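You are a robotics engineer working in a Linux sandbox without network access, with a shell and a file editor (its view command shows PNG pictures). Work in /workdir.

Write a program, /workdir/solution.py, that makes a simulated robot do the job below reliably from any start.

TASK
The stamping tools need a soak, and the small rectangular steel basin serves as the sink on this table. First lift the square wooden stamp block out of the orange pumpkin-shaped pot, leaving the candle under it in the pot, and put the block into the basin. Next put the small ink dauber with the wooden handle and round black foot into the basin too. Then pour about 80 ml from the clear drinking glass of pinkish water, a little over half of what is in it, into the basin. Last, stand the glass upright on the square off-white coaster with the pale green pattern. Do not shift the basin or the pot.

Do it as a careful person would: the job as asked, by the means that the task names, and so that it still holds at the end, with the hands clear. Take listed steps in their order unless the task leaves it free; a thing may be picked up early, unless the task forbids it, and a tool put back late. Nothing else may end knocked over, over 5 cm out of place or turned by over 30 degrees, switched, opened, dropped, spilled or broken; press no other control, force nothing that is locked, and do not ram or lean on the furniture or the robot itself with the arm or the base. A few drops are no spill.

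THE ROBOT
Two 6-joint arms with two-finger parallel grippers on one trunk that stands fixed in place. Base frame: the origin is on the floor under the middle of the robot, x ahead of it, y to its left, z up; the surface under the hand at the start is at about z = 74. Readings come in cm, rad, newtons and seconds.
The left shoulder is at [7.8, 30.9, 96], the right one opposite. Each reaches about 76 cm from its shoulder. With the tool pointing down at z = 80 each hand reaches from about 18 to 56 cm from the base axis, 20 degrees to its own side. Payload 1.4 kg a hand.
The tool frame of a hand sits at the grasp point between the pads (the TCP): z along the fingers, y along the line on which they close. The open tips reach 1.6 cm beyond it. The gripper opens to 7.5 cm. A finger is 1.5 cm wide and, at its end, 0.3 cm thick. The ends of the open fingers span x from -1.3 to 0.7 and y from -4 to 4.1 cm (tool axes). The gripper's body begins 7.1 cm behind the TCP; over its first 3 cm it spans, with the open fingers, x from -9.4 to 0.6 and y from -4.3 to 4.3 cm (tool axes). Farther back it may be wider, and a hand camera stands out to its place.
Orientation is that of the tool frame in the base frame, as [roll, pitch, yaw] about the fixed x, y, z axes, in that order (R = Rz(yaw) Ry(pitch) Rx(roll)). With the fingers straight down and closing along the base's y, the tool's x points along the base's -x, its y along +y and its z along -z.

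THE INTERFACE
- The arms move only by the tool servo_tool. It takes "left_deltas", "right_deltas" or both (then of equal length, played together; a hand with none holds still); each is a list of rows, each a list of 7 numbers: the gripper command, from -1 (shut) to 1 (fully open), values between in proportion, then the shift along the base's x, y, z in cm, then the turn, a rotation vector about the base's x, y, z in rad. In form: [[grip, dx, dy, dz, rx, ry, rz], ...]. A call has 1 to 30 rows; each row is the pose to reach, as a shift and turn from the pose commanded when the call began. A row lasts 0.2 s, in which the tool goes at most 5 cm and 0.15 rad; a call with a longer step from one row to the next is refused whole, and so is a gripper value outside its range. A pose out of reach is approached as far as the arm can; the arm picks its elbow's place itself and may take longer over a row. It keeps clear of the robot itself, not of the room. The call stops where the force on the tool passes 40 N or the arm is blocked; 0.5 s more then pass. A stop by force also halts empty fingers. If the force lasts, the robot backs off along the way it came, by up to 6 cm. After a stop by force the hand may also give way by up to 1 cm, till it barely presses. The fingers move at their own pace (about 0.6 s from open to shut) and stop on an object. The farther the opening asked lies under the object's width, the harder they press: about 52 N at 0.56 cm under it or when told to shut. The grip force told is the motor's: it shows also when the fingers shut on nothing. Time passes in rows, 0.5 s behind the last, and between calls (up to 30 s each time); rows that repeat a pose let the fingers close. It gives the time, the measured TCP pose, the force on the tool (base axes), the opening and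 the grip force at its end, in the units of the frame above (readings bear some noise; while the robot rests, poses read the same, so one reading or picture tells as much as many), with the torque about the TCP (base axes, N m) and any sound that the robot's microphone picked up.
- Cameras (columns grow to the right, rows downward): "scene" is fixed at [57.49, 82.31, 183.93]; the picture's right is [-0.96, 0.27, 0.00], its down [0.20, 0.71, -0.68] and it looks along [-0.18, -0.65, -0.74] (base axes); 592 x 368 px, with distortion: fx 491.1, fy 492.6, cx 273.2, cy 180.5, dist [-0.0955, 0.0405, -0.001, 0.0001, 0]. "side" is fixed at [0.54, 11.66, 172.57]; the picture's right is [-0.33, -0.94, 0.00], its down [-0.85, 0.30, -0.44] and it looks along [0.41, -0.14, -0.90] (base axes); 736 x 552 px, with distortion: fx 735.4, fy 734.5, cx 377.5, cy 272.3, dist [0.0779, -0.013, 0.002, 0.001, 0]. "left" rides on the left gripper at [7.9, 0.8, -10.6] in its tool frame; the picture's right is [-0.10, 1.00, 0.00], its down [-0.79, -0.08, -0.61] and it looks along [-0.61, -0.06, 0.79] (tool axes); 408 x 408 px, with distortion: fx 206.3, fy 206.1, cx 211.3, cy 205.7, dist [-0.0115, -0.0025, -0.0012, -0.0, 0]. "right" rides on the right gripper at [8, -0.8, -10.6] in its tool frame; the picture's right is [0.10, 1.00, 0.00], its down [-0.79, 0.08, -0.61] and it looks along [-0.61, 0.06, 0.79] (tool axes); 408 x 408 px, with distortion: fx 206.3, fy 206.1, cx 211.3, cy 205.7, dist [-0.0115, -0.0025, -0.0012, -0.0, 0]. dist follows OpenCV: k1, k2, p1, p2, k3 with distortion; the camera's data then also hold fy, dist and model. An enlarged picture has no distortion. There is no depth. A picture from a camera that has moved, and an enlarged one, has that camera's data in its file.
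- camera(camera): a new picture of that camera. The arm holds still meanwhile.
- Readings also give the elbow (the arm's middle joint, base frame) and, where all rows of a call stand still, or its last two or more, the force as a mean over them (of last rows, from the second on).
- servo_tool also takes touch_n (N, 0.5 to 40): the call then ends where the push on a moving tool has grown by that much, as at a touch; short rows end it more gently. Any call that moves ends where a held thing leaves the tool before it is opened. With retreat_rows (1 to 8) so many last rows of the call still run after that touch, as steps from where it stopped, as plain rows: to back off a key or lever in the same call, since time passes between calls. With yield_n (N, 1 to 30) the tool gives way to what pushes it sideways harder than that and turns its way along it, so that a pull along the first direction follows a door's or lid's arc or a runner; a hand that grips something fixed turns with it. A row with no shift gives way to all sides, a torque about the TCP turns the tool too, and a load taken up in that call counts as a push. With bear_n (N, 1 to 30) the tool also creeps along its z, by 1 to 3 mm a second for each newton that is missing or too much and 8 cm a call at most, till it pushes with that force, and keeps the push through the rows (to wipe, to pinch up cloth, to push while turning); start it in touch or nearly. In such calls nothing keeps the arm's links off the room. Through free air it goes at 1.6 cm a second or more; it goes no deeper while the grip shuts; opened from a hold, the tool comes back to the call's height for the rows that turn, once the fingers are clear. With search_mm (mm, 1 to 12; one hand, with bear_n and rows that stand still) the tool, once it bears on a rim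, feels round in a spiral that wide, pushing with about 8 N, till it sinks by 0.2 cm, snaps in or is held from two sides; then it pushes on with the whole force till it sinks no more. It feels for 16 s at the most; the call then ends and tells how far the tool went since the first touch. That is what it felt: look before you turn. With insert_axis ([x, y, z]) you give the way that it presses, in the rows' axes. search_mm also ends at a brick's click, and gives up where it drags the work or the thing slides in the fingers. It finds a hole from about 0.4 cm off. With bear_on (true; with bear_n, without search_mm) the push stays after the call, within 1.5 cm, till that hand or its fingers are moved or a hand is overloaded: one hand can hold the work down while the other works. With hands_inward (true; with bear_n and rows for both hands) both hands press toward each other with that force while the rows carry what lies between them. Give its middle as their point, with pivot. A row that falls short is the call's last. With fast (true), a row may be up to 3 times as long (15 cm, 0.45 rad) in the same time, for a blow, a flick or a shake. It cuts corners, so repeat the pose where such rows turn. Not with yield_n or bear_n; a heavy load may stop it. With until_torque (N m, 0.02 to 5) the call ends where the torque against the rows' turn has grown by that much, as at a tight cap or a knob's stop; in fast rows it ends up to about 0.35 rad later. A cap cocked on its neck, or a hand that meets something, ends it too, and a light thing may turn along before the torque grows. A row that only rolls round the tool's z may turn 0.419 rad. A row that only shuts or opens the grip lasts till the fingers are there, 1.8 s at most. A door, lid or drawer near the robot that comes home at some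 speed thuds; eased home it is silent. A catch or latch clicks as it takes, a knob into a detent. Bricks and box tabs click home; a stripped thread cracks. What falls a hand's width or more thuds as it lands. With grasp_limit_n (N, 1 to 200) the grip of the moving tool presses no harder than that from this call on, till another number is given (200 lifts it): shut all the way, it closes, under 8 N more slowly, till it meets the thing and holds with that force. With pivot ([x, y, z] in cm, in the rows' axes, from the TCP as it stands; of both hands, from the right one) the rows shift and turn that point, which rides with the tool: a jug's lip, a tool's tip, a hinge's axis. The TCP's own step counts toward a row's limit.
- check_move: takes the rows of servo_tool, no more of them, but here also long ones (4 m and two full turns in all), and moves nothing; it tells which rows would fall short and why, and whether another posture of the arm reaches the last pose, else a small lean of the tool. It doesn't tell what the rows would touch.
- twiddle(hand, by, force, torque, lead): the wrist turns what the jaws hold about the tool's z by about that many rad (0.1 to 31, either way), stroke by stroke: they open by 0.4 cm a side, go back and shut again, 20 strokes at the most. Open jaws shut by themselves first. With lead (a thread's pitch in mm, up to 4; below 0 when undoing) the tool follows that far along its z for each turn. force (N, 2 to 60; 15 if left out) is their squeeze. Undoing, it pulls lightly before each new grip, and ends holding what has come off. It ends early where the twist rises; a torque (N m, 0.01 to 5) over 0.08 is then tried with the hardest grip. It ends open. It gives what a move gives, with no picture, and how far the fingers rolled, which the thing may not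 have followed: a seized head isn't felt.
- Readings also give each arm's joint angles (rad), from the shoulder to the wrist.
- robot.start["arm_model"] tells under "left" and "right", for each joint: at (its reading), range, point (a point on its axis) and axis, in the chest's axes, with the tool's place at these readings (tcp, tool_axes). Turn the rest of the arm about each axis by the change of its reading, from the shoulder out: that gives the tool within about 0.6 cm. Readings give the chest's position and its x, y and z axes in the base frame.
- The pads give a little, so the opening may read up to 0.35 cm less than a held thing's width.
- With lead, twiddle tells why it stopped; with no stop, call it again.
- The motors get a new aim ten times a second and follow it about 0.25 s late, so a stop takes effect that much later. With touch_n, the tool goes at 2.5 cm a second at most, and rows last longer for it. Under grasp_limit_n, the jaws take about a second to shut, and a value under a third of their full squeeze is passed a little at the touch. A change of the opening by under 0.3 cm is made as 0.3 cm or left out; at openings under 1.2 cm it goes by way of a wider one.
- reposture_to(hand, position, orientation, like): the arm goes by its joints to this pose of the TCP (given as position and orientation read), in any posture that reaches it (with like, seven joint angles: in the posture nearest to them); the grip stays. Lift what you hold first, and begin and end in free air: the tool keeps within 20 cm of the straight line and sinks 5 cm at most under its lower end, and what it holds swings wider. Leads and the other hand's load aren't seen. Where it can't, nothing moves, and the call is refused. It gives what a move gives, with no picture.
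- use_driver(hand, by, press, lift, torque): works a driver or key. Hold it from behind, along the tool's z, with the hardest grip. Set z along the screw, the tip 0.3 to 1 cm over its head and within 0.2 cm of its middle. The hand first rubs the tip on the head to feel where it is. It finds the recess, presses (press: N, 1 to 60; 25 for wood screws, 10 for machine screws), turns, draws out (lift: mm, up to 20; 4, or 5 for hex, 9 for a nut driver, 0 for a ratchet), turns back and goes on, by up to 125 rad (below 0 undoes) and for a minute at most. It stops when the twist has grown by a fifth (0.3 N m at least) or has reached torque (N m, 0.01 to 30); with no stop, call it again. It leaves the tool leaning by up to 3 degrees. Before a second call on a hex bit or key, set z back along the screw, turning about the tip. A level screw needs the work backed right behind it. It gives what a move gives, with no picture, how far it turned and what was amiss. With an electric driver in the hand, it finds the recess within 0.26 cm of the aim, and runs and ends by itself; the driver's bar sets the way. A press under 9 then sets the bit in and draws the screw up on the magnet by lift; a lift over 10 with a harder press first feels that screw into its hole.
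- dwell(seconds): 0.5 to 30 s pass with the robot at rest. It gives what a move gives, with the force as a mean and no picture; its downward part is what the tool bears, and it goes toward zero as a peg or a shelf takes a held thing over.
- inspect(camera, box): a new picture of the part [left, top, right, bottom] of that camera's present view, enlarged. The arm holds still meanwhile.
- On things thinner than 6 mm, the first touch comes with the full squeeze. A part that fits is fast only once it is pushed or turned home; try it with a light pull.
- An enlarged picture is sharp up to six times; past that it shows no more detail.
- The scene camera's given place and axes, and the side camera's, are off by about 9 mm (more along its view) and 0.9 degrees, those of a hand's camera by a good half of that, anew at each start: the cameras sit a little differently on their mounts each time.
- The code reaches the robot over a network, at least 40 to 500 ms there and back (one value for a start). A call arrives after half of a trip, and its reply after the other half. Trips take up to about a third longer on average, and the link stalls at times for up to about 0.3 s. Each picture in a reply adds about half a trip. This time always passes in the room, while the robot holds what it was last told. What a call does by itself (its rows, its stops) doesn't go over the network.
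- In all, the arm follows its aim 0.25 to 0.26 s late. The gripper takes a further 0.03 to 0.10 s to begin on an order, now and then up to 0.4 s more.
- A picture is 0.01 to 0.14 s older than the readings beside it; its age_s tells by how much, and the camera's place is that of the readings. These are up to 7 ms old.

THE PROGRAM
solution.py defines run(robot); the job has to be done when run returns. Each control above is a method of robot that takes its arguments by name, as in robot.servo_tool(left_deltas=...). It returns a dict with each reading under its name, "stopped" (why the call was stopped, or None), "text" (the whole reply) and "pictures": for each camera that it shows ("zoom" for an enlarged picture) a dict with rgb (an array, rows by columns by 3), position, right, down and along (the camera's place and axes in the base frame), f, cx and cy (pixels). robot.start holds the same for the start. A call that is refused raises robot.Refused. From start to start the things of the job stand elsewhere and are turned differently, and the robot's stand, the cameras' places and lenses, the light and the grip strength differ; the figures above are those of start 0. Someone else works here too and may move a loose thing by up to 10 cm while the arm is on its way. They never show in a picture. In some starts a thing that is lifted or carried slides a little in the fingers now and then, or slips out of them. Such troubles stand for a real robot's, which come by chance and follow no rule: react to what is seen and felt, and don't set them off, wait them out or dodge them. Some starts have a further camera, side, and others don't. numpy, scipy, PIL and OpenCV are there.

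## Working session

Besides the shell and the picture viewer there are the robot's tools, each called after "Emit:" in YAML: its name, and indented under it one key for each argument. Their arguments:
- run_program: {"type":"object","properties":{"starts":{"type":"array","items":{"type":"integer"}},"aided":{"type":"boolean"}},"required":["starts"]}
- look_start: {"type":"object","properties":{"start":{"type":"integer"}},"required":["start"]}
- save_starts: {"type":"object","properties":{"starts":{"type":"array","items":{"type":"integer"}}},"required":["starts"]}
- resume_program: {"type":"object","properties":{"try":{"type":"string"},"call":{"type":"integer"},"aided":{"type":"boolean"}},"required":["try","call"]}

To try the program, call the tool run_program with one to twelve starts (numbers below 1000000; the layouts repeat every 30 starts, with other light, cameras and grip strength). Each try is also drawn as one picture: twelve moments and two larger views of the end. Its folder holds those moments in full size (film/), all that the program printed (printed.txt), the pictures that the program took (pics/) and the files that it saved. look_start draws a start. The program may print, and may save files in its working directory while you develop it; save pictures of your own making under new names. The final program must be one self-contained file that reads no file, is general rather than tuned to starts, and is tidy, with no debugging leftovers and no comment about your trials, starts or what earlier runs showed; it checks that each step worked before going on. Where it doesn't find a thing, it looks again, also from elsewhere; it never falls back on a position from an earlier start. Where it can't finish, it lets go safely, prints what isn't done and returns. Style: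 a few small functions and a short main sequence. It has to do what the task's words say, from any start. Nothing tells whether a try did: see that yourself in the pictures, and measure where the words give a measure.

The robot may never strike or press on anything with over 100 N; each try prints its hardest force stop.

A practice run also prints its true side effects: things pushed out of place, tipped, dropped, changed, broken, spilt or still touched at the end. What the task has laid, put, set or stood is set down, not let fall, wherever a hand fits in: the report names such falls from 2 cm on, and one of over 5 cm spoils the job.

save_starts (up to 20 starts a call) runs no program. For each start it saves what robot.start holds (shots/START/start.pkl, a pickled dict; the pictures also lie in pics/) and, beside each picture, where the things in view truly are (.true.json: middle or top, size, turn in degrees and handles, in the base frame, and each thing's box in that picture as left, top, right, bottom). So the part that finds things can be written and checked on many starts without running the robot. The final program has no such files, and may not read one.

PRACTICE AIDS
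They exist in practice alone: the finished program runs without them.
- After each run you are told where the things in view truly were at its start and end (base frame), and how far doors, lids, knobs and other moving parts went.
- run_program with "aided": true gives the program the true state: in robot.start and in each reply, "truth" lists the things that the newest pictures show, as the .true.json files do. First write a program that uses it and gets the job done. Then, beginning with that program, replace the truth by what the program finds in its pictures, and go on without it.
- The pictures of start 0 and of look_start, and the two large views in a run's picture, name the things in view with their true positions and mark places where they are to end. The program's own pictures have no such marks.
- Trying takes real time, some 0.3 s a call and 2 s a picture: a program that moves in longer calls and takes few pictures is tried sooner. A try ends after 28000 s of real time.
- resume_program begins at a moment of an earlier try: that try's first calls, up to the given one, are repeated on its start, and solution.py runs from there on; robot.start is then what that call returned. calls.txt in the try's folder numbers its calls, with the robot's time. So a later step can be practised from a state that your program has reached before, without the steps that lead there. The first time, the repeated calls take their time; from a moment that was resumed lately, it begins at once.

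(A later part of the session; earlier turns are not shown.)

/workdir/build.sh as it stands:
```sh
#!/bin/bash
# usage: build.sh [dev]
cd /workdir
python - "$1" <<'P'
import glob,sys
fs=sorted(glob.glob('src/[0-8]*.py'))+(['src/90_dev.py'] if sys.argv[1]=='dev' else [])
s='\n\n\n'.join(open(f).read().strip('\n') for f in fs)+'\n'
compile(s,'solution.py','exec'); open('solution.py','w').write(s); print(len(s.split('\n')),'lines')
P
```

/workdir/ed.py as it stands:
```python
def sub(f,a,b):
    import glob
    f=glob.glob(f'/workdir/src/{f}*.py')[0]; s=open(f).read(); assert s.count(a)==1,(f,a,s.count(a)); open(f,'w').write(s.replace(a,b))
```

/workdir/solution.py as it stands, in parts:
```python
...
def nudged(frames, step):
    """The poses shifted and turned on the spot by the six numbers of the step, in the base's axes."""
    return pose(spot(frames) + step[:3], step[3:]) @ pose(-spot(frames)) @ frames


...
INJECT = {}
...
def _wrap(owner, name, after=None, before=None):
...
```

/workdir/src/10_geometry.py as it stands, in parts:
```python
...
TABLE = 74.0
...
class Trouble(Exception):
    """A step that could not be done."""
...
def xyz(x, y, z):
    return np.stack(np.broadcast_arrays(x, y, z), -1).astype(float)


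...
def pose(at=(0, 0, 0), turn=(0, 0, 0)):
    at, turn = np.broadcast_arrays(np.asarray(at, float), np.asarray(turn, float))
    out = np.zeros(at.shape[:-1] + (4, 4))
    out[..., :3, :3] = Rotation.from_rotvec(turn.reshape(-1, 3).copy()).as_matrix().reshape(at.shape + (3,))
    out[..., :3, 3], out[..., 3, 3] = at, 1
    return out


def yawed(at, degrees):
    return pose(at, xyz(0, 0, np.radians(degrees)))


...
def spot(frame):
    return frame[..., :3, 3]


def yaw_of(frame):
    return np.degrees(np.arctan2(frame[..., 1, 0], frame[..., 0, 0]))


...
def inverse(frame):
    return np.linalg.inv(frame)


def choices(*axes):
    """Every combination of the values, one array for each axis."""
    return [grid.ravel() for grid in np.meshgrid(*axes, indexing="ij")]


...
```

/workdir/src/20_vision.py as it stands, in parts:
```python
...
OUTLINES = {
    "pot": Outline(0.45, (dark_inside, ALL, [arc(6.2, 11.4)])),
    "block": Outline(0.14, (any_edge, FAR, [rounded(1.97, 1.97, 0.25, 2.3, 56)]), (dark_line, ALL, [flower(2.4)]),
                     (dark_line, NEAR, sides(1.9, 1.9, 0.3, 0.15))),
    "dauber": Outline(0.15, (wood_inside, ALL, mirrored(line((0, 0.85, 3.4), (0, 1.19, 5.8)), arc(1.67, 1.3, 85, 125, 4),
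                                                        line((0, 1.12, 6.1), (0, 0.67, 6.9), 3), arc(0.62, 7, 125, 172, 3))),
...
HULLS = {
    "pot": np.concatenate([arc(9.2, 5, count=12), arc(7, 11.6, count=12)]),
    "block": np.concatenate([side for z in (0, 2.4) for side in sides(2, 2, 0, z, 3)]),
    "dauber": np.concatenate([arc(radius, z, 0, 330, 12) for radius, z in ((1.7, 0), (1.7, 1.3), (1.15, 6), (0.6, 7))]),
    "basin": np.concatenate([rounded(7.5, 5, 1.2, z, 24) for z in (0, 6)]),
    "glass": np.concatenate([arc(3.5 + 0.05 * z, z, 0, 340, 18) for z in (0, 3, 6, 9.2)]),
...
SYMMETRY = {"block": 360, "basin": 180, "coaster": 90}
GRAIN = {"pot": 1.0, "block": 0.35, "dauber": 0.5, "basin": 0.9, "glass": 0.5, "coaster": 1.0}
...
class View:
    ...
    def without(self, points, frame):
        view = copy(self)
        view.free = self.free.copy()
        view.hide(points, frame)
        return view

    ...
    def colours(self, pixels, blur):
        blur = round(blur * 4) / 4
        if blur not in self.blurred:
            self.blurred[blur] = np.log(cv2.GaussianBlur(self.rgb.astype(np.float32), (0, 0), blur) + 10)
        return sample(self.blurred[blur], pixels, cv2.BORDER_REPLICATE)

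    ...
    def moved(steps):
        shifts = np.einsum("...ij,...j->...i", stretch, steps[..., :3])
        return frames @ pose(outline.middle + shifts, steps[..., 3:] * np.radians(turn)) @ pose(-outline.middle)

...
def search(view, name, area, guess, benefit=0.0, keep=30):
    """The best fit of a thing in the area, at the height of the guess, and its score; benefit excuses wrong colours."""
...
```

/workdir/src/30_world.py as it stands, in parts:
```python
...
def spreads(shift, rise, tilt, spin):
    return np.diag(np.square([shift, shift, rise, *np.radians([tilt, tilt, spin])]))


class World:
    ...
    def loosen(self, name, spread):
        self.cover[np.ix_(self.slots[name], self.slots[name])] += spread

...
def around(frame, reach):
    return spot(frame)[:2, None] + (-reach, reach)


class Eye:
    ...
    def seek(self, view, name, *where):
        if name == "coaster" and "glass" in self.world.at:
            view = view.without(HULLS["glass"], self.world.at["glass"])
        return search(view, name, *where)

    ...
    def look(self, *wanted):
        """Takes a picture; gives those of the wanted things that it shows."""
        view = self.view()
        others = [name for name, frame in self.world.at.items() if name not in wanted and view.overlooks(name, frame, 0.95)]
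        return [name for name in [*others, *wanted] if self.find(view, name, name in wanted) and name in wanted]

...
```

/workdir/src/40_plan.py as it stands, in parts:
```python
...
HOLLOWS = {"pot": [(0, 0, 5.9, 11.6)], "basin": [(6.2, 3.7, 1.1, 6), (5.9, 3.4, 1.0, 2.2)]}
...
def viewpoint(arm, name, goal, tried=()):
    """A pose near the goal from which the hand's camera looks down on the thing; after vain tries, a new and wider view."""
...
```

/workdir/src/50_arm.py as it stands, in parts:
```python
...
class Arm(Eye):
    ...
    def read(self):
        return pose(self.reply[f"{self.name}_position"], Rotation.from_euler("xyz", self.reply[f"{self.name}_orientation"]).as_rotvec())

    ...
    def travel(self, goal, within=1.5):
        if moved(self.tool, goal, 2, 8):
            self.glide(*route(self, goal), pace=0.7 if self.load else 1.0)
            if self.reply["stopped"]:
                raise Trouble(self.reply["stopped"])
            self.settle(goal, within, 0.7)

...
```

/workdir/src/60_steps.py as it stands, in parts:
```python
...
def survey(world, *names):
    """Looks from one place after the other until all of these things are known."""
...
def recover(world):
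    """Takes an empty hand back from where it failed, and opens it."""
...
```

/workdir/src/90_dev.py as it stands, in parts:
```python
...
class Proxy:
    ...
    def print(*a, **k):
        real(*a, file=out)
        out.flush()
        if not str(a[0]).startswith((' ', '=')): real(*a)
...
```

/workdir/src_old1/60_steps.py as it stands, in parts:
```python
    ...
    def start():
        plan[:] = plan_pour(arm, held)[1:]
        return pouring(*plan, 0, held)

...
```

```bash
cd /workdir && cp -r src src_old3 && cat ed.py && python - <<'E'
from ed import sub
sub('20','''def search(view, name, area, guess, benefit=0.0, keep=30):
    """The best fit of a thing in the area, at the height of the guess, and its score; benefit excuses wrong colours."""
    grain, outline = GRAIN[name], OUTLINES[name]
    x, y, yaw = choices(np.arange(*area[0], grain), np.arange(*area[1], grain), yaw_of(guess) + np.arange(0, SYMMETRY.get(name, 1), 10))
    at = xyz(x, y, spot(guess)[2])
    frames''','''def search(view, name, places, guess, benefit, keep=30):
    """The best fit of a thing at one of the places, and its score; benefit excuses wrong colours."""
    grain, outline = GRAIN[name], OUTLINES[name]
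    index, yaw = choices(np.arange(len(places)), yaw_of(guess) + np.arange(0, SYMMETRY.get(name, 1), 10))
    at = places[index]
    frames''')
sub('30','''# What things lie in or on: half length, half width, and the height at which they rest there.
HOLDERS = {"pot": (6, 6, 7.5), "basin": (7, 4.5, 0.7), "coaster": (4.5, 4.5, 0.6)}
''','''# What things lie in or on: half length, half width, and the height at which they rest there.
HOLDERS = {"pot": (6, 6, 7.5), "basin": (7, 4.5, 0.7), "coaster": (4.5, 4.5, 0.6)}
HELD_BY = {"block": ("pot", "basin"), "dauber": ("basin",), "glass": ("coaster",)}
''')
sub('30','''    def put(self, name, frame, doubt):
        self.at[name] = yawed(spot(frame), yaw_of(frame))
        self.cover[self.slots[name]] = self.cover[:, self.slots[name]] = 0
        self.loosen(name, spreads(doubt, 0.1, 0, 5 * doubt))

    def within(self, name, vessel):
        if name not in self.at or vessel not in self.at:
            return False
        x, y, _ = np.abs(spot(inverse(self.at[vessel]) @ self.at[name]))
        return x < HOLDERS[vessel][0] and y < HOLDERS[vessel][1]

    def drop(self, name, frame, doubt):
        """Puts the thing on whatever lies below the frame."""
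        self.at[name] = frame
        floor = next((size[2] for vessel, size in HOLDERS.items() if self.within(name, vessel)), 0)
        self.put(name, yawed(xyz(*spot(frame)[:2], TABLE + floor), yaw_of(frame)), doubt)

    def standing(self, name, seen):
        """A sighting set upright at the height where the thing stands."""
        return yawed(xyz(*spot(seen)[:2], spot(self.at[name])[2] if name in self.at else TABLE), yaw_of(seen))
''','''    def over(self, holder, points):
        if holder not in self.at:
            return False
        local = (points - spot(self.at[holder])) @ self.at[holder][:3, :3]
        return (np.abs(local[..., :2]) < HOLDERS[holder][:2]).all(-1)

    def within(self, name, holder):
        return name in self.at and self.over(holder, spot(self.at[name]))

    def resting(self, name, x, y):
        """The points at which the thing would come to rest at these places."""
        return xyz(x, y, TABLE + sum(self.over(holder, xyz(x, y, TABLE)) * HOLDERS[holder][2] for holder in HELD_BY.get(name, ())))

    def put(self, name, frame, doubt):
        """Stands the thing on whatever lies below the frame."""
        self.at[name] = yawed(self.resting(name, *spot(frame)[:2]), yaw_of(frame))
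        self.cover[self.slots[name]] = self.cover[:, self.slots[name]] = 0
        self.loosen(name, spreads(doubt, 0.1, 0, 5 * doubt))
''')
sub('30','self.put(name, self.standing(name, seen), 10)','self.put(name, seen, 10)')
sub('30','''    def seek(self, view, name, *where):
        if name == "coaster" and "glass" in self.world.at:
            view = view.without(HULLS["glass"], self.world.at["glass"])
        return search(view, name, *where)
''','''    def seek(self, view, name, area, guess, benefit):
        if name == "coaster" and "glass" in self.world.at:
            view = view.without(HULLS["glass"], self.world.at["glass"])
        places = self.world.resting(name, *choices(*(np.arange(*span, GRAIN[name]) for span in area)))
        return search(view, name, places, guess, benefit)
''')
sub('30','around(frame, 2.5), self.world.standing(name, frame), benefit)','around(frame, 2.5), frame, benefit)')
sub('30','world.standing(name, pose())))','pose(), 0))')
sub('50','self.world.drop(name','self.world.put(name')
sub('60','world.drop("block"','world.put("block"')
sub('60','''    wanted = [name] + [other for vessel in ("pot", "basin") if world.within("block", vessel)
                       for one, other in ((vessel, "block"), ("block", vessel)) if one == name]
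    doubted = False
''','''    pairs = [(holder, "block") for holder in HELD_BY["block"] if world.within("block", holder)]
    wanted, doubted = next((pair for pair in pairs if name in pair), [name]), False
''')
sub('60','''        doubted = True
    raise Trouble(f"the {name} is not to be found")
''','''        doubted = True
    find_again(world, name)
    raise Trouble(f"the {name} is not where it was")
''')
sub('60','''def look_round(world):''','''def find_again(world, name):
    known = world.at.pop(name)
    try:
        survey(world, name)
    finally:
        world.at.setdefault(name, known)


def look_round(world):''')
sub('60','''        raise Trouble(f"the {name} doesn't show in the basin")''','''        find_again(world, name)
        raise Trouble(f"the {name} doesn't show in the basin")''')
E
grep -n "standing\|drop(" src/*.py; ./build.sh dev
```

```text
def sub(f,a,b):
    import glob
    f=glob.glob(f'/workdir/src/{f}*.py')[0]; s=open(f).read(); assert s.count(a)==1,(f,a,s.count(a)); open(f,'w').write(s.replace(a,b))
1386 lines
```

```bash
cd /workdir && cat > g2.py <<'E'
import re,glob,sys
import numpy as np
for d in sorted(glob.glob(sys.argv[1])):
    try: L=open(d+'/log.txt').read().split('\n')
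    except: continue
    last={};touched=set();out=[]
    for l in L:
        m=re.match(r'== close_on (\w+)',l)
        if m: touched.add(m[1])
        m=re.match(r'\s+(\d+) \w [Z ] (\w+)\s.*true\((.*?)y',l)
        if m:
            p=np.array(m[3].split(),float); n=m[2]
            if n in last and n not in touched and np.linalg.norm(p-last[n])>1: out.append((n,m[1],last[n],p))
            last[n]=p
    print(d[5:],*out,end='; ')
E
python g2.py 'runs/0*'; sed -n 1,40p c1.py
```

```text
010_start5; 011_start5; 012_start10 ('block', '43', array([42. , 20. , 81.5]), array([44.1, -5.2, 74.8])); 012_start11 ('block', '43', array([42. , 20. , 81.5]), array([45.3,  1.9, 74.8])) ('dauber', '76', array([35.2, -8.6, 74. ]), array([51.3,  0.2, 74.4])) ('block', '131', array([45.3,  1.9, 75. ]), array([44.1,  0.3, 75.6])) ('glass', '131', array([ 61.7, -11.8,  74. ]), array([ 48.1, -13. ,  74.6])); 012_start12 ('block', '43', array([42. , 25. , 81.5]), array([45.9,  8.2, 74.8])) ('dauber', '75', array([32.3,  1.3, 74. ]), array([51.2,  7.6, 74.4])); 012_start2 ('block', '59', array([47. , 25. , 81.5]), array([60.8,  2.5, 74.9])) ('dauber', '93', array([41.3, -4.4, 74. ]), array([58.1, -2.6, 74.4])); 012_start5 ('block', '44', array([42. , 15. , 81.5]), array([48.3, -6. , 74.8])) ('dauber', '77', array([ 44.9, -15.6,  74. ]), array([53.1, -4.4, 74.4])) ('block', '116', array([48.3, -6. , 75. ]), array([47.6, -7.5, 75.7])) ('glass', '130', array([ 50.4, -30.1,  74. ]), array([ 35.3, -16.4,  74.6])); 012_start7 ('block', '43', array([42. , 15. , 81.5]), array([52.6, -3.7, 74.8])) ('dauber', '76', array([ 41.3, -14.6,  74. ]), array([52.8, -9.1, 74.4])) ('block', '114', array([52.6, -3.7, 75. ]), array([51.6, -2.7, 75.5])) ('dauber', '114', array([52.8, -9.1, 74.4]), array([55.8, -8.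 , 74.7])) ('glass', '130', array([ 59.7, -35.2,  74. ]), array([ 42.1, -24.9,  74.6])); 012_start8 ('block', '44', array([42. , 15. , 81.5]), array([58.4, -7.6, 74.8])) ('dauber', '77', array([ 46.6, -13.7,  74. ]), array([ 56.5, -12.6,  74.4])) ('glass', '130', array([ 51.5, -35.8,  74. ]), array([ 35.6, -38.7,  74.6])); 012_start9 ('block', '44', array([42. , 20. , 81.5]), array([53. , -4.7, 74.8])) ('dauber', '77', array([ 32.3, -11.7,  74. ]), array([49.6, -8.4, 74.4])) ('block', '119', array([53. , -4.7, 75. ]), array([51.1, -4.1, 75.7])) ('glass', '131', array([ 56. , -21.5,  74. ]), array([ 38.2, -30.3,  74.6])); 013_start10; 013_start12; 013_start2; 013_start5; 014_start12; 014_start14; 014_start15; 014_start16 ('pot', '47', array([42.1, 25. , 74. ]), array([43.1, 23.8, 74. ])); 014_start17; 014_start18; 015_start16; 015_start19; 015_start21; 015_start22; 015_start24; 015_start25; 016_start16; 016_start19; 016_start24; 017_start0; 017_start1; 017_start26; 017_start27; 017_start28; from dev import *
from types import SimpleNamespace as NS
from multiprocessing import Pool
def hp(t):
    a=np.cross(t[:3,1],UP); return 'h%4.0f p%3.0f'%(np.degrees(np.arctan2(a[1],a[0])),np.degrees(np.arccos(-t[2,2])))
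def one(s):
    T=start_truth(s); W=World(); W.edge=T['pumpkin bowl']['centre'][0]-13.7
    for n in NAMES: W.put(n,true_pose(T,n),0.1)
    arms=[NS(name=h,world=W) for h in HANDS[::-1]]; o=f'{s:2d}'; t0=time.time()
    for n in ('block','dauber'):
        arm,held=choose_grip(arms,n); c1,t1=plan_pick(arm,n,held); c2,t2=plan_into_basin(arm,n,held)
        W.put(n,t2@held,0.1); l=spot(inverse(W.at['basin'])@W.at[n])
        o+=f' |{n[0]} {arm.name[0]} {c1:4.1f} {hp(t1)} {c2:4.1f} {hp(t2)[:5]} {l[0]:4.1f} {l[1]:2.0f}'
    arm,held=choose_grip(arms,'glass'); c1,t1=plan_pick(arm,'glass',held); c2,t2,sp=plan_pour(arm,held); turn=yaw_of(t2@held)-yaw_of(sp); c3,t3=plan_onto_coaster(arm,held)
    o+=f' |g {arm.name[0]} {c1:4.1f} {hp(t1)} {c2:4.1f} d{yaw_of(sp):4.0f} t{turn:4.0f} z{sp[2,3]:.1f} {c3:4.1f} {hp(t3)[:5]} {time.time()-t0:.0f}s'
    return o
if __name__=='__main__':
    for o in Pool(2).imap(one,range(30)): print(o,flush=True)
```

```bash
cd /workdir && python - <<'E'
from ed import sub
sub('40','''    inside = "pot" if world.within(name, "pot") else None
''','''    inside = next((vessel for vessel in HOLLOWS if world.within(name, vessel)), None)
''')
sub('40','if cost < min([300, *','if cost < min([HOPELESS, *')
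sub('40','''# Things as upright solids''','''HOPELESS = 300
# Things as upright solids''')
sub('60','''    for _ in range(5):
        known, poses = dict(world.at), plan()[1:]
        arm.travel(viewpoint(arm, name, poses[0], tried))
        if name not in arm.look(*wanted):
            tried.append(arm.tool)
            continue
        if any(moved(known[thing], world.at[thing], 2, 8 if thing == name else 360) for thing in wanted):
            known, poses, doubted = dict(world.at), plan()[1:], False
        arm.travel(''','''    for _ in range(5):
        known, (cost, *poses) = dict(world.at), plan()
        if cost > HOPELESS:
            raise Trouble(f"the hand can't get at the {name}")
        arm.travel(viewpoint(arm, name, poses[0], tried))
        if name not in arm.look(*wanted):
            tried.append(arm.tool)
            continue
        if moved(known[name], world.at[name], 3.5, 360):
            raise Trouble(f"the {name} is not where it was")
        if any(moved(known[thing], world.at[thing], 2, 8 if thing == name else 360) for thing in wanted):
            known, poses = dict(world.at), plan()[1:]
        arm.travel(''')
sub('60','''    find_again(world, name)
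    raise Trouble(f"the {name} is not where it was")
''','''    find_again(world, name)
    raise Trouble(f"the {name} was lost from sight")
''')
sub('60','''    """Tries a step a few times; tells whether it worked."""
    for _ in range(5):
        try:
            recover(world)
''','''    """Tries a step a few times, once of them with the thing put back first; tells whether it worked."""
    for prepare in (recover, recover, recover, let_go, recover, recover):
        try:
            prepare(world)
''')
E
./build.sh dev && cat dev.py | head -30 && time python c1.py
```

```text
1391 lines
import glob,json,pickle,sys,time
for f in sorted(glob.glob('/workdir/src/[0-8]*.py')): exec(compile(open(f).read(),f,'exec'))
from show import sheet
np.set_printoptions(precision=2,suppress=True,linewidth=200)
NAMES={'block':'flower rubber stamp','dauber':'ink dauber','basin':'cleaner tank','glass':'dye cup','coaster':'coaster blank','pot':'pumpkin bowl'}
def true_pose(T,n):
    t=T[NAMES[n]]; return yawed([t['centre'][0],t['centre'][1],t['foot_top_z'][0]],t['yaw'])
def draw(view,outline,frame,im=None,col=(0,0,255),k=1):
    if im is None: im=cv2.resize(view.rgb[...,::-1],None,fx=k,fy=k,interpolation=cv2.INTER_CUBIC).copy()
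    on,out,w=view.trace(outline,frame[None])
    for u in (on[0][w[0]>0.5]+0.5)*k-0.5:
        if np.abs(u).max()<5000: cv2.circle(im,(int(u[0]*16),int(u[1]*16)),16,col,-1,cv2.LINE_AA,4)
    return im
def facing(view,at):
    d=spot(view.camera)-at; return yawed(at,np.degrees(np.arctan2(d[...,1],d[...,0])))
def read_pose(o,h):
    F=pose(o[h+'_position']); F[:3,:3]=Rotation.from_euler('xyz',o[h+'_orientation']).as_matrix(); return F
def start_truth(s):
    T={}
    for f in glob.glob(f'/workdir/shots/{s}/pics/*.true.json'):
        for t in json.load(open(f))['things']: T[t['name']]=t
    return Tmultiprocessing.pool.RemoteTraceback: 
"""
Traceback (most recent call last):
  File "/workdir/c1.py", line 11, in one
    arm,held=choose_grip(arms,n); c1,t1=plan_pick(arm,n,held); c2,t2=plan_into_basin(arm,n,held)
             ~~~~~~~~~~~^^^^^^^^
  File "/workdir/src/40_plan.py", line 207, in choose_grip
    raise Trouble(f"the {name} is out of reach")
dev.Trouble: the block is out of reach
"""

The above exception was the direct cause of the following exception:

Traceback (most recent call last):
  File "/workdir/c1.py", line 18, in <module>
    for o in Pool(2).imap(one,range(30)): print(o,flush=True)
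             ~~~~~~~~~~~~^^^^^^^^^^^^^^^
dev.Trouble: the block is out of reach

real	0m0.816s
user	0m0.787s
sys	0m0.152s
```

```bash
cd /workdir && sed -i 's/for n in NAMES: W.put/for n in list(NAMES)[::-1]: W.put/' c1.py && time python c1.py | sed 's/  */ /g'
```

```text
 0 |b l 0.2 h 0 p 20 0.8 h -20 -1.5 -1 |d r 0.0 h 40 p 20 1.0 h 50 3.6 1 |g r 0.4 h 80 p 20 2.2 d-130 t 117 z83.0 0.0 h 20 13s
 1 |b l 0.1 h 0 p 15 0.6 h 0 -3.0 0 |d r 0.3 h 60 p 35 0.8 h 20 2.7 1 |g r 0.0 h -10 p 30 3.1 d 150 t-144 z83.0 0.0 h 10 12s
 2 |b l 1.4 h 0 p 40 0.7 h -10 -1.5 1 |d r 0.0 h 40 p 35 1.1 h 10 3.6 -1 |g r 0.3 h 10 p 60 2.0 d -68 t 94 z83.0 0.0 h 20 13s
 3 |b l 0.5 h 0 p 25 0.3 h -20 -1.5 0 |d r 0.0 h 30 p 20 1.0 h 50 3.6 -1 |g r 0.4 h 70 p 20 2.1 d -90 t 117 z83.0 0.1 h 0 13s
 4 |b l 1.4 h 0 p 40 1.0 h -20 1.5 1 |d r 0.0 h 40 p 40 1.3 h 20 -3.6 -1 |g r 0.4 h 80 p 45 3.7 d-108 t 125 z83.0 0.1 h -20 18s
 5 |b l 0.5 h 0 p 25 1.4 h 0 -3.0 0 |d r 0.2 h 60 p 30 1.1 h 10 1.8 -1 |g r 0.0 h 10 p 30 3.8 d-140 t 132 z83.0 0.1 h 30 15s
 6 |b r 1.6 h 90 p 40 2.1 h 20 -1.5 0 |d r 0.0 h 30 p 45 1.3 h 10 3.6 -1 |g r 0.0 h 0 p 50 3.7 d 115 t-115 z83.0 0.2 h 50 19s
 7 |b l 1.1 h 0 p 35 1.4 h 0 1.5 -1 |d r 0.0 h 20 p 35 0.9 h 20 -3.6 1 |g r 0.4 h -80 p 40 2.6 d 135 t-123 z83.0 0.1 h 10 15s
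 8 |b r 2.0 h 90 p 45 4.9 h 80 -1.5 1 |d r 0.0 h 20 p 45 1.2 h 0 3.6 -1 |g r 0.0 h 0 p 55 2.7 d -67 t 104 z83.0 0.2 h -60 17s
 9 |b l 1.0 h 0 p 35 0.4 h -20 -0.0 -1 |d r 0.0 h 30 p 25 1.8 h -20 -4.5 2 |g r 0.4 h 80 p 35 1.8 d -92 t 110 z83.0 0.1 h -10 14s
10 |b l 0.2 h 0 p 20 0.3 h -60 1.5 0 |d r 0.1 h 70 p 25 0.9 h 30 -3.6 -1 |g r 0.4 h -70 p 20 2.7 d 175 t-153 z83.0 0.0 h -10 14s
11 |b l 0.1 h 0 p 15 0.5 h 0 3.0 0 |d l 0.0 h -50 p 30 0.8 h -20 -2.7 1 |g r 2.6 h -50 p 45 4.1 d 168 t-113 z83.0 0.0 h 20 15s
12 |b l 0.1 h 0 p 15 0.6 h 0 3.0 0 |d l 0.0 h -50 p 25 1.0 h -10 -2.7 1 |g r 0.7 h -60 p 35 3.6 d-175 t 226 z83.0 0.1 h 10 16s
13 |b l 1.0 h 0 p 35 2.5 h -10 1.5 -1 |d r 0.3 h 80 p 30 0.8 h 10 -3.6 1 |g r 1.0 h 60 p 45 2.1 d -66 t 89 z83.0 0.1 h -10 14s
14 |b l 0.1 h 0 p 15 1.1 h -10 -3.0 0 |d l 0.0 h -50 p 35 1.2 h -20 1.8 -1 |g r 0.0 h 10 p 45 4.6 d 158 t-125 z83.0 0.2 h 50 21s
15 |b l 1.0 h 0 p 35 1.9 h -80 -1.5 -1 |d r 0.0 h 40 p 45 2.1 h 20 2.7 2 |g r 0.0 h 0 p 65 7.3 d 162 t-107 z83.0 0.1 h 20 19s
16 |b l 0.1 h 0 p 15 0.5 h 0 3.0 0 |d l 0.0 h -40 p 30 0.8 h -10 -2.7 1 |g r 0.4 h -70 p 35 3.5 d 177 t-134 z83.0 0.0 h 10 16s
17 |b l 1.1 h 0 p 35 2.8 h -70 1.5 1 |d r 0.0 h 30 p 40 1.5 h 0 -2.7 -1 |g r 0.0 h 0 p 45 4.0 d 151 t-113 z83.0 0.2 h 40 21s
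18 |b l 0.2 h 0 p 20 0.8 h -20 3.0 0 |d l 0.0 h -20 p 35 0.9 h -30 -2.7 1 |g r 0.0 h 0 p 40 3.4 d 158 t-123 z83.0 0.1 h 10 16s
19 |b r 5.1 h 90 p 50 1.8 h 0 -1.5 -1 |d r 0.0 h 40 p 45 1.2 h 20 3.6 1 |g r 0.0 h 20 p 50 4.1 d -92 t 115 z83.0 0.1 h -30 17s
20 |b l 0.2 h 0 p 20 1.4 h 10 3.0 1 |d l 0.0 h -50 p 30 1.0 h -10 -2.7 1 |g r 0.4 h 90 p 40 2.3 d -75 t 111 z83.0 0.1 h 20 13s
21 |b l 1.4 h 0 p 40 2.2 h 10 1.5 0 |d r 0.1 h 70 p 40 1.4 h 10 -3.6 1 |g r 0.1 h 20 p 50 2.7 d -74 t 103 z83.0 0.1 h 0 17s
22 |b r 4.7 h 90 p 50 2.2 h 0 -0.0 1 |d r 0.0 h 50 p 45 2.0 h 0 4.5 -2 |g r 0.0 h 20 p 50 3.2 d -80 t 103 z83.0 0.1 h -10 21s
23 |b l 0.2 h 0 p 20 0.2 h -70 1.5 0 |d r 0.0 h 30 p 20 0.9 h 30 -3.6 -1 |g r 0.4 h -70 p 20 2.3 d 178 t -81 z83.0 0.0 h 10 13s
24 |b l 1.0 h 0 p 35 1.8 h -20 -1.5 -0 |d r 0.0 h 40 p 45 1.2 h 20 3.6 -1 |g r 0.0 h -10 p 65 3.8 d 163 t-107 z83.0 0.0 h 20 14s
25 |b l 0.2 h 0 p 20 1.0 h -10 -1.5 -1 |d r 0.0 h 50 p 20 1.0 h 0 3.6 -1 |g r 0.7 h 80 p 35 2.0 d -83 t 86 z83.0 0.0 h 40 14s
26 |b l 1.5 h 0 p 40 4.7 h 0 1.5 -1 |d r 0.0 h 40 p 40 1.3 h 20 -3.6 1 |g r 0.0 h -10 p 60 3.3 d 154 t-106 z83.0 0.2 h 50 16s
27 |b l 0.2 h 0 p 20 0.6 h -10 3.0 0 |d l 0.4 h 0 p 30 1.1 h -20 -1.8 -1 |g r 0.0 h 0 p 30 2.6 d 150 t-132 z83.0 0.0 h 20 13s
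28 |b l 1.0 h 0 p 35 1.3 h -10 -1.5 -0 |d l 0.0 h -40 p 35 1.5 h -10 3.6 2 |g r 0.5 h 80 p 45 2.5 d-111 t 113 z83.0 0.1 h -20 15s
29 |b l 0.4 h 0 p 25 0.7 h -40 1.5 0 |d l 0.0 h -50 p 35 1.0 h -20 -3.6 -1 |g r 0.6 h 20 p 55 5.5 d-114 t 116 z83.0 0.1 h -10 15s
real	3m56.298s
user	6m48.764s
sys	0m53.660s
```

```bash
cd /workdir && for r in 015_start16 015_start19 015_start21 015_start24 015_start25; do awk '/== approach/{n=$3; p=1} p&&/^  [0-9]+ t/{last=$0} p&&/^     [0-9]+ [rl] /{print n, substr(last,index(last,"->"),36); p=0}' runs/$r/log.txt | tr '\n' ';'; echo; done
```

```text
block -> ( 43.1  22.3  91.8 h  -1 p 16) d[;basin -> ( 38.0   5.9  95.0 h -45 p 14) d[;dauber -> ( 43.4  -6.7  83.2 h -40 p 20) d[;basin -> ( 43.7  18.8  96.0 h  -2 p 22) d[;glass -> ( 43.4 -25.9  96.6 h -69 p 32) d[;basin -> ( 37.6   6.6 100.0 h  39 p 27) d[;coaster -> ( 34.4 -18.1  92.8 h   9 p 27) d[;
block -> ( 41.9  15.3  94.4 h  93 p 39) d[;basin -> ( 54.6  -5.0  95.2 h   0 p 43) d[;dauber -> ( 47.9  -2.6  88.3 h  40 p 37) d[;basin -> ( 51.3 -14.1 101.4 h  23 p 40) d[;glass -> ( 54.8 -17.5  90.9 h  30 p 33) d[;basin -> ( 56.4 -16.4 101.3 h  37 p 44) d[;coaster -> ( 35.4 -37.3  92.3 h -14 p 43) d[;
block -> ( 45.5  20.3  91.5 h  -1 p 41) d[;basin -> ( 47.6  -1.2  94.8 h  10 p 41) d[;dauber -> ( 37.3   7.7  90.2 h  71 p 34) d[;basin -> ( 51.8   0.7  91.0 h  13 p 38) d[;glass -> ( 50.2 -13.3  97.4 h  19 p 35) d[;basin -> ( 49.8 -11.4  99.0 h  28 p 44) d[;coaster -> ( 39.7 -24.9  88.4 h  17 p 40) d[;
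block -> ( 50.4  14.4  91.7 h  -0 p 35) d[;basin -> ( 52.7   7.5  97.6 h -19 p 37) d[;dauber -> ( 38.2   0.1  85.1 h  39 p 37) d[;basin -> ( 42.0  -2.1 102.6 h  19 p 35) d[;glass -> ( 55.1 -28.1 101.7 h -10 p 37) d[;basin -> ( 49.3  -6.5  93.9 h  49 p 36) d[;coaster -> ( 42.6 -13.3  89.9 h  13 p 35) d[;
block -> ( 42.7  25.5  91.8 h  -1 p 21) d[;basin -> ( 46.8   3.5  92.9 h -20 p 22) d[;dauber -> ( 37.0   3.8  82.8 h  49 p 20) d[;basin -> ( 41.3  -7.4  90.8 h  97 p 21) d[;glass -> ( 47.3 -11.6  97.6 h  45 p 30) d[;basin -> ( 42.3  -9.4  97.6 h  15 p 37) d[;coaster -> ( 39.3 -17.8  93.0 h  64 p 39) d[;
```

```bash
cd /workdir && python - <<'E'
from ed import sub
sub('40','HOPELESS = 300','HOPELESS = 100')
sub('40','''    for tool in tried:
''','''    costs += np.maximum(TABLE + 13 - spot(tools)[:, 2], 0)
    for tool in tried:
''')
sub('90','''_run = run
''','''SHIFT = {}


def _shift(when):
    def before(arm, name, *a):
        if SHIFT.get(name, (None,))[0] == when:
            step = SHIFT.pop(name)[1]
            for n in [name] + (['pot'] if name == 'block' else ['block'] if name == 'basin' and arm.world.within('block', 'basin') else []):
                arm.world.at[n] = nudged(arm.world.at[n], np.array([*step[:2], 0, 0, 0, np.radians(step[2])]))
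            print('SHIFT', name, when, step)
    return before


_wrap(None, 'approach', before=_shift('approach'))
_wrap(Arm, 'verify', before=_shift('verify'))
_run = run
''')
E
./build.sh dev && cat >> solution.py <<'E'
_run2 = run
def run(robot):
    k = int(abs(robot.start['right_position'][1] * 1000)) % 2
    if k:
        SHIFT.update(dauber=('approach', (3, -9, 0)), glass=('verify', (-3, 8, 0)), coaster=('approach', (5, 8, 30)))
        INJECT.update(block='mid')
    else:
        SHIFT.update(block=('approach', (2, -9, 25)), dauber=('verify', (4, 8, 0)), glass=('approach', (-6, -8, 0)), coaster=('verify', (6, 7, 20)), basin=('approach', (-6, -7, 20)))
    _run2(robot)
E
```

```text
1407 lines
```

Emit:
run_program:
  starts: [31,33,35,37]
  aided: true

```text
start 31: the program ran to its end; ended at 310 s after 180 calls; force stops 0; side effects: none; picture: runs/018_start31/film.png
truly, at the start (base frame, cm): flower rubber stamp middle [42.0, 20.0, 82.7], turned 0.0 degrees; cleaner tank middle [50.0, 0.0, 77.0], turned 0.0 degrees; ink dauber middle [49.0, -8.6, 77.5], turned -46.0 degrees; dye cup middle [50.6, -25.8, 78.6], turned -131.0 degrees; coaster blank middle [38.7, -23.2, 74.3], turned -86.0 degrees; pumpkin bowl middle [42.0, 20.0, 79.8], turned 0.0 degrees; pillar candle middle [42.0, 20.0, 78.0], turned 0.0 degrees; stamp set middle [64.8, -27.4, 119.1], turned -90.0 degrees; folder wallet middle [63.8, -1.2, 116.7], turned -90.0 degrees; right paper tower top drawer middle [45.7, -25.3, 61.2], slid to 0.0 (shut 0.0, open 27.0)
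truly, at the end (base frame, cm): flower rubber stamp middle [45.6, -1.8, 76.9], turned -6.0 degrees; cleaner tank middle [50.0, 0.0, 77.0], turned 0.0 degrees; ink dauber middle [53.3, 1.0, 77.9], turned -88.0 degrees; dye cup middle [44.7, -15.5, 78.9], turned -105.0 degrees; coaster blank middle [38.7, -23.2, 74.3], turned -86.0 degrees; pumpkin bowl middle [42.0, 20.0, 79.8], turned 0.0 degrees; pillar candle middle [42.0, 20.0, 78.0], turned 0.0 degrees; stamp set middle [64.8, -40.2, 119.1], turned -90.0 degrees
truly, parts that move: right paper tower top drawer slides from 0 (shut) to 270 (open) mm: 0 at the start, 0 to 0 on the way, 0 at the end; left paper tower top drawer slides from 0 (shut) to 270 (open) mm: 0 at the start, 0 to 0 on the way, 0 at the end; left paper tower fifth drawer slides from 0 (shut) to 270 (open) mm: 0 at the start, 0 to 0 on the way, 0 at the end; right paper tower sixth drawer slides from 0 (shut) to 270 (open) mm: 0 at the start, 0 to 0 on the way, 0 at the end; stamping platform lid turns from 0 (shut) to 125 (open) degrees: -0 at the start, -0 to -0 on the way, -0 at the end
SHIFT block approach (2, -9, 25)
Setback: the block is not where it was
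SHIFT basin approach (-6, -7, 20)
Setback: the basin is not where it was
SHIFT dauber verify (4, 8, 0)
Setback: the dauber is not where it was
SHIFT glass approach (-6, -8, 0)
Setback: the glass is not where it was
water 141 (0.87)
tilt 62.2 -> 62.4
water 72 (1.24)
tilt 64.7 -> 65.2
water 55 (1.23)
SHIFT coaster verify (6, 7, 20)
Done, with 86 ml poured.
end clock 310 cpu 78 widths [3.92, 2.22, 0.53]

start 33: the program ran to its end; ended at 283 s after 173 calls; force stops 0; side effects: none; picture: runs/018_start33/film.png
truly, at the start (base frame, cm): flower rubber stamp middle [42.0, 15.0, 82.7], turned 0.0 degrees; cleaner tank middle [47.6, -7.7, 77.0], turned -110.0 degrees; ink dauber middle [32.5, -14.4, 77.5], turned 1.0 degrees; dye cup middle [56.3, -28.5, 78.6], turned -158.0 degrees; coaster blank middle [32.2, -28.3, 74.3], turned -89.0 degrees; pumpkin bowl middle [42.0, 15.0, 79.8], turned 0.0 degrees; pillar candle middle [42.0, 15.0, 78.0], turned 0.0 degrees; stamp set middle [64.8, -32.4, 119.1], turned -90.0 degrees; right paper tower top drawer middle [45.7, -30.3, 61.2], slid to 0.0 (shut 0.0, open 27.0); folder wallet middle [63.8, -6.2, 116.7], turned -90.0 degrees; stamp set middle [64.8, -45.2, 119.1], turned -90.0 degrees
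truly, at the end (base frame, cm): flower rubber stamp middle [48.2, -5.8, 77.0], turned -26.0 degrees; cleaner tank middle [47.6, -7.7, 77.0], turned -110.0 degrees; ink dauber middle [47.4, -11.8, 77.9], turned 19.0 degrees; dye cup middle [38.6, -21.5, 78.9], turned 141.0 degrees; coaster blank middle [32.2, -28.3, 74.3], turned -89.0 degrees; pumpkin bowl middle [42.0, 15.0, 79.8], turned 0.0 degrees; pillar candle middle [42.0, 15.0, 78.0], turned 0.0 degrees; stamp set middle [64.8, -45.2, 119.1], turned -90.0 degrees; stamp set middle [64.8, -32.4, 119.1], turned -90.0 degrees
truly, parts that move: right paper tower top drawer slides from 0 (shut) to 270 (open) mm: 0 at the start, 0 to 0 on the way, 0 at the end; left paper tower top drawer slides from 0 (shut) to 270 (open) mm: 0 at the start, 0 to 0 on the way, 0 at the end; left paper tower fifth drawer slides from 0 (shut) to 270 (open) mm: 0 at the start, 0 to 0 on the way, 0 at the end; right paper tower sixth drawer slides from 0 (shut) to 270 (open) mm: 0 at the start, 0 to 0 on the way, 0 at the end; right paper tower fifth drawer slides from 0 (shut) to 270 (open) mm: 0 at the start, 0 to 0 on the way, 0 at the end
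SHIFT block approach (2, -9, 25)
Setback: the block is not where it was
SHIFT basin approach (-6, -7, 20)
Setback: the basin is not where it was
SHIFT dauber verify (4, 8, 0)
Setback: the dauber is not where it was
SHIFT glass approach (-6, -8, 0)
Setback: the glass is not where it was
water 130 (1.07)
tilt 64.8 -> 65.8
water 67 (1.05)
tilt 69.8 -> 69.6
water 50 (1.10)
SHIFT coaster verify (6, 7, 20)
Done, with 81 ml poured.
end clock 283 cpu 77 widths [3.93, 2.23, 0.57]

start 35: the program ran to its end; ended at 277 s after 164 calls; force stops 0; side effects: sonic tank was pushed out of place; picture: runs/018_start35/film.png
truly, at the start (base frame, cm): flower rubber stamp middle [42.0, 15.0, 82.7], turned 0.0 degrees; cleaner tank middle [50.0, -5.7, 77.0], turned 10.0 degrees; ink dauber middle [44.9, -15.6, 77.5], turned -95.0 degrees; dye cup middle [50.4, -30.1, 78.6], turned 155.0 degrees; coaster blank middle [33.9, -16.7, 74.3], turned 90.0 degrees; pumpkin bowl middle [42.0, 15.0, 79.8], turned 0.0 degrees; pillar candle middle [42.0, 15.0, 78.0], turned 0.0 degrees; folder wallet middle [63.8, -6.2, 116.7], turned -90.0 degrees; stamp set middle [64.8, -32.4, 119.1], turned -90.0 degrees
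truly, at the end (base frame, cm): flower rubber stamp middle [47.4, 0.5, 76.8], turned -36.0 degrees; cleaner tank middle [50.0, 0.1, 77.0], turned 17.0 degrees; ink dauber middle [50.9, -10.7, 75.5], turned -45.0 degrees; dye cup middle [39.9, -8.9, 78.6], turned -106.0 degrees; coaster blank middle [33.8, -16.9, 74.3], turned 89.0 degrees; pumpkin bowl middle [42.0, 15.0, 79.8], turned 0.0 degrees; pillar candle middle [42.0, 15.0, 78.0], turned 0.0 degrees; stamp set middle [64.8, -45.2, 119.1], turned -90.0 degrees
truly, parts that move: left paper tower top drawer slides from 0 (shut) to 270 (open) mm: 0 at the start, 0 to 0 on the way, 0 at the end; left paper tower fifth drawer slides from 0 (shut) to 270 (open) mm: 0 at the start, 0 to 0 on the way, 0 at the end; right paper tower top drawer slides from 0 (shut) to 270 (open) mm: 0 at the start, 0 to 0 on the way, 0 at the end; right paper tower sixth drawer slides from 0 (shut) to 270 (open) mm: 0 at the start, 0 to 0 on the way, 0 at the end; stamping platform lid turns from 0 (shut) to 125 (open) degrees: -0 at the start, -0 to -0 on the way, -0 at the end
SHIFT block approach (2, -9, 25)
Setback: the block is not where it was
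SHIFT basin approach (-6, -7, 20)
Setback: the basin is not where it was
SHIFT dauber verify (4, 8, 0)
MOVED cleaner tank 62 [50.  -5.7 77. ] [50.  -3.3 77. ]
MOVED ink dauber 62 [ 44.9 -15.6  77.5] [ 50.9 -10.7  75.5]
MOVED cleaner tank 63 [50.  -3.3 77. ] [50.  -1.2 77. ]
MOVED cleaner tank 66 [50.  -1.2 77. ] [50.6 -0.1 77. ]
Setback: the fingers missed the dauber
SHIFT glass approach (-6, -8, 0)
Setback: the glass is not where it was
Setback: the basin is not where it was
water 133 (1.07)
tilt 64.0 -> 64.6
water 66 (1.17)
tilt 67.5 -> 67.3
water 55 (1.14)
SHIFT coaster verify (6, 7, 20)
Done, with 78 ml poured.
end clock 277 cpu 68 widths [3.91, 0.55, 0.5, 0.42, 0.36]

start 37: the program ran to its end; ended at 307 s after 167 calls; force stops 0; side effects: none; picture: runs/018_start37/film.png
truly, at the start (base frame, cm): flower rubber stamp middle [42.0, 15.0, 82.7], turned 0.0 degrees; cleaner tank middle [52.7, -6.7, 77.0], turned 105.0 degrees; ink dauber middle [41.3, -14.6, 77.5], turned 165.0 degrees; dye cup middle [59.7, -35.2, 78.6], turned 14.0 degrees; coaster blank middle [40.1, -25.5, 74.3], turned -64.0 degrees; pumpkin bowl middle [42.0, 15.0, 79.8], turned 0.0 degrees; pillar candle middle [42.0, 15.0, 78.0], turned 0.0 degrees; stamp set middle [64.8, -32.4, 119.1], turned -90.0 degrees; folder wallet middle [63.8, -6.2, 116.7], turned -90.0 degrees; right paper tower top drawer middle [45.7, -30.3, 61.2], slid to 0.0 (shut 0.0, open 27.0); stamp set middle [64.8, -45.2, 119.1], turned -90.0 degrees; note block middle [67.8, 2.0, 81.1], turned -90.0 degrees
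truly, at the end (base frame, cm): flower rubber stamp middle [53.6, -4.3, 76.9], turned -85.0 degrees; cleaner tank middle [52.7, -6.7, 77.0], turned 105.0 degrees; ink dauber middle [52.9, -10.9, 77.9], turned 160.0 degrees; dye cup middle [46.0, -18.6, 78.6], turned 108.0 degrees; coaster blank middle [40.0, -25.5, 74.3], turned -64.0 degrees; pumpkin bowl middle [42.0, 15.0, 79.8], turned 0.0 degrees; pillar candle middle [42.0, 15.0, 78.0], turned 0.0 degrees; stamp set middle [64.8, -45.2, 119.1], turned -90.0 degrees
truly, parts that move: right paper tower top drawer slides from 0 (shut) to 270 (open) mm: 0 at the start, 0 to 0 on the way, 0 at the end; left paper tower top drawer slides from 0 (shut) to 270 (open) mm: 0 at the start, 0 to 0 on the way, 0 at the end; left paper tower fifth drawer slides from 0 (shut) to 270 (open) mm: 0 at the start, 0 to 0 on the way, 0 at the end; right paper tower sixth drawer slides from 0 (shut) to 270 (open) mm: 0 at the start, 0 to 0 on the way, 0 at the end; right paper tower fifth drawer slides from 0 (shut) to 270 (open) mm: 0 at the start, 0 to 0 on the way, 0 at the end; stamping platform lid turns from 0 (shut) to 125 (open) degrees: -0 at the start, -0 to -0 on the way, -0 at the end
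SHIFT block approach (2, -9, 25)
Setback: the block is not where it was
SHIFT basin approach (-6, -7, 20)
Setback: the basin is not where it was
SHIFT dauber verify (4, 8, 0)
Setback: the dauber is not where it was
SHIFT glass approach (-6, -8, 0)
Setback: the glass is not where it was
water 132 (0.96)
tilt 64.4 -> 64.7
water 53 (0.73)
SHIFT coaster verify (6, 7, 20)
Done, with 79 ml poured.
end clock 307 cpu 81 widths [3.91, 2.26, 0.59]
```

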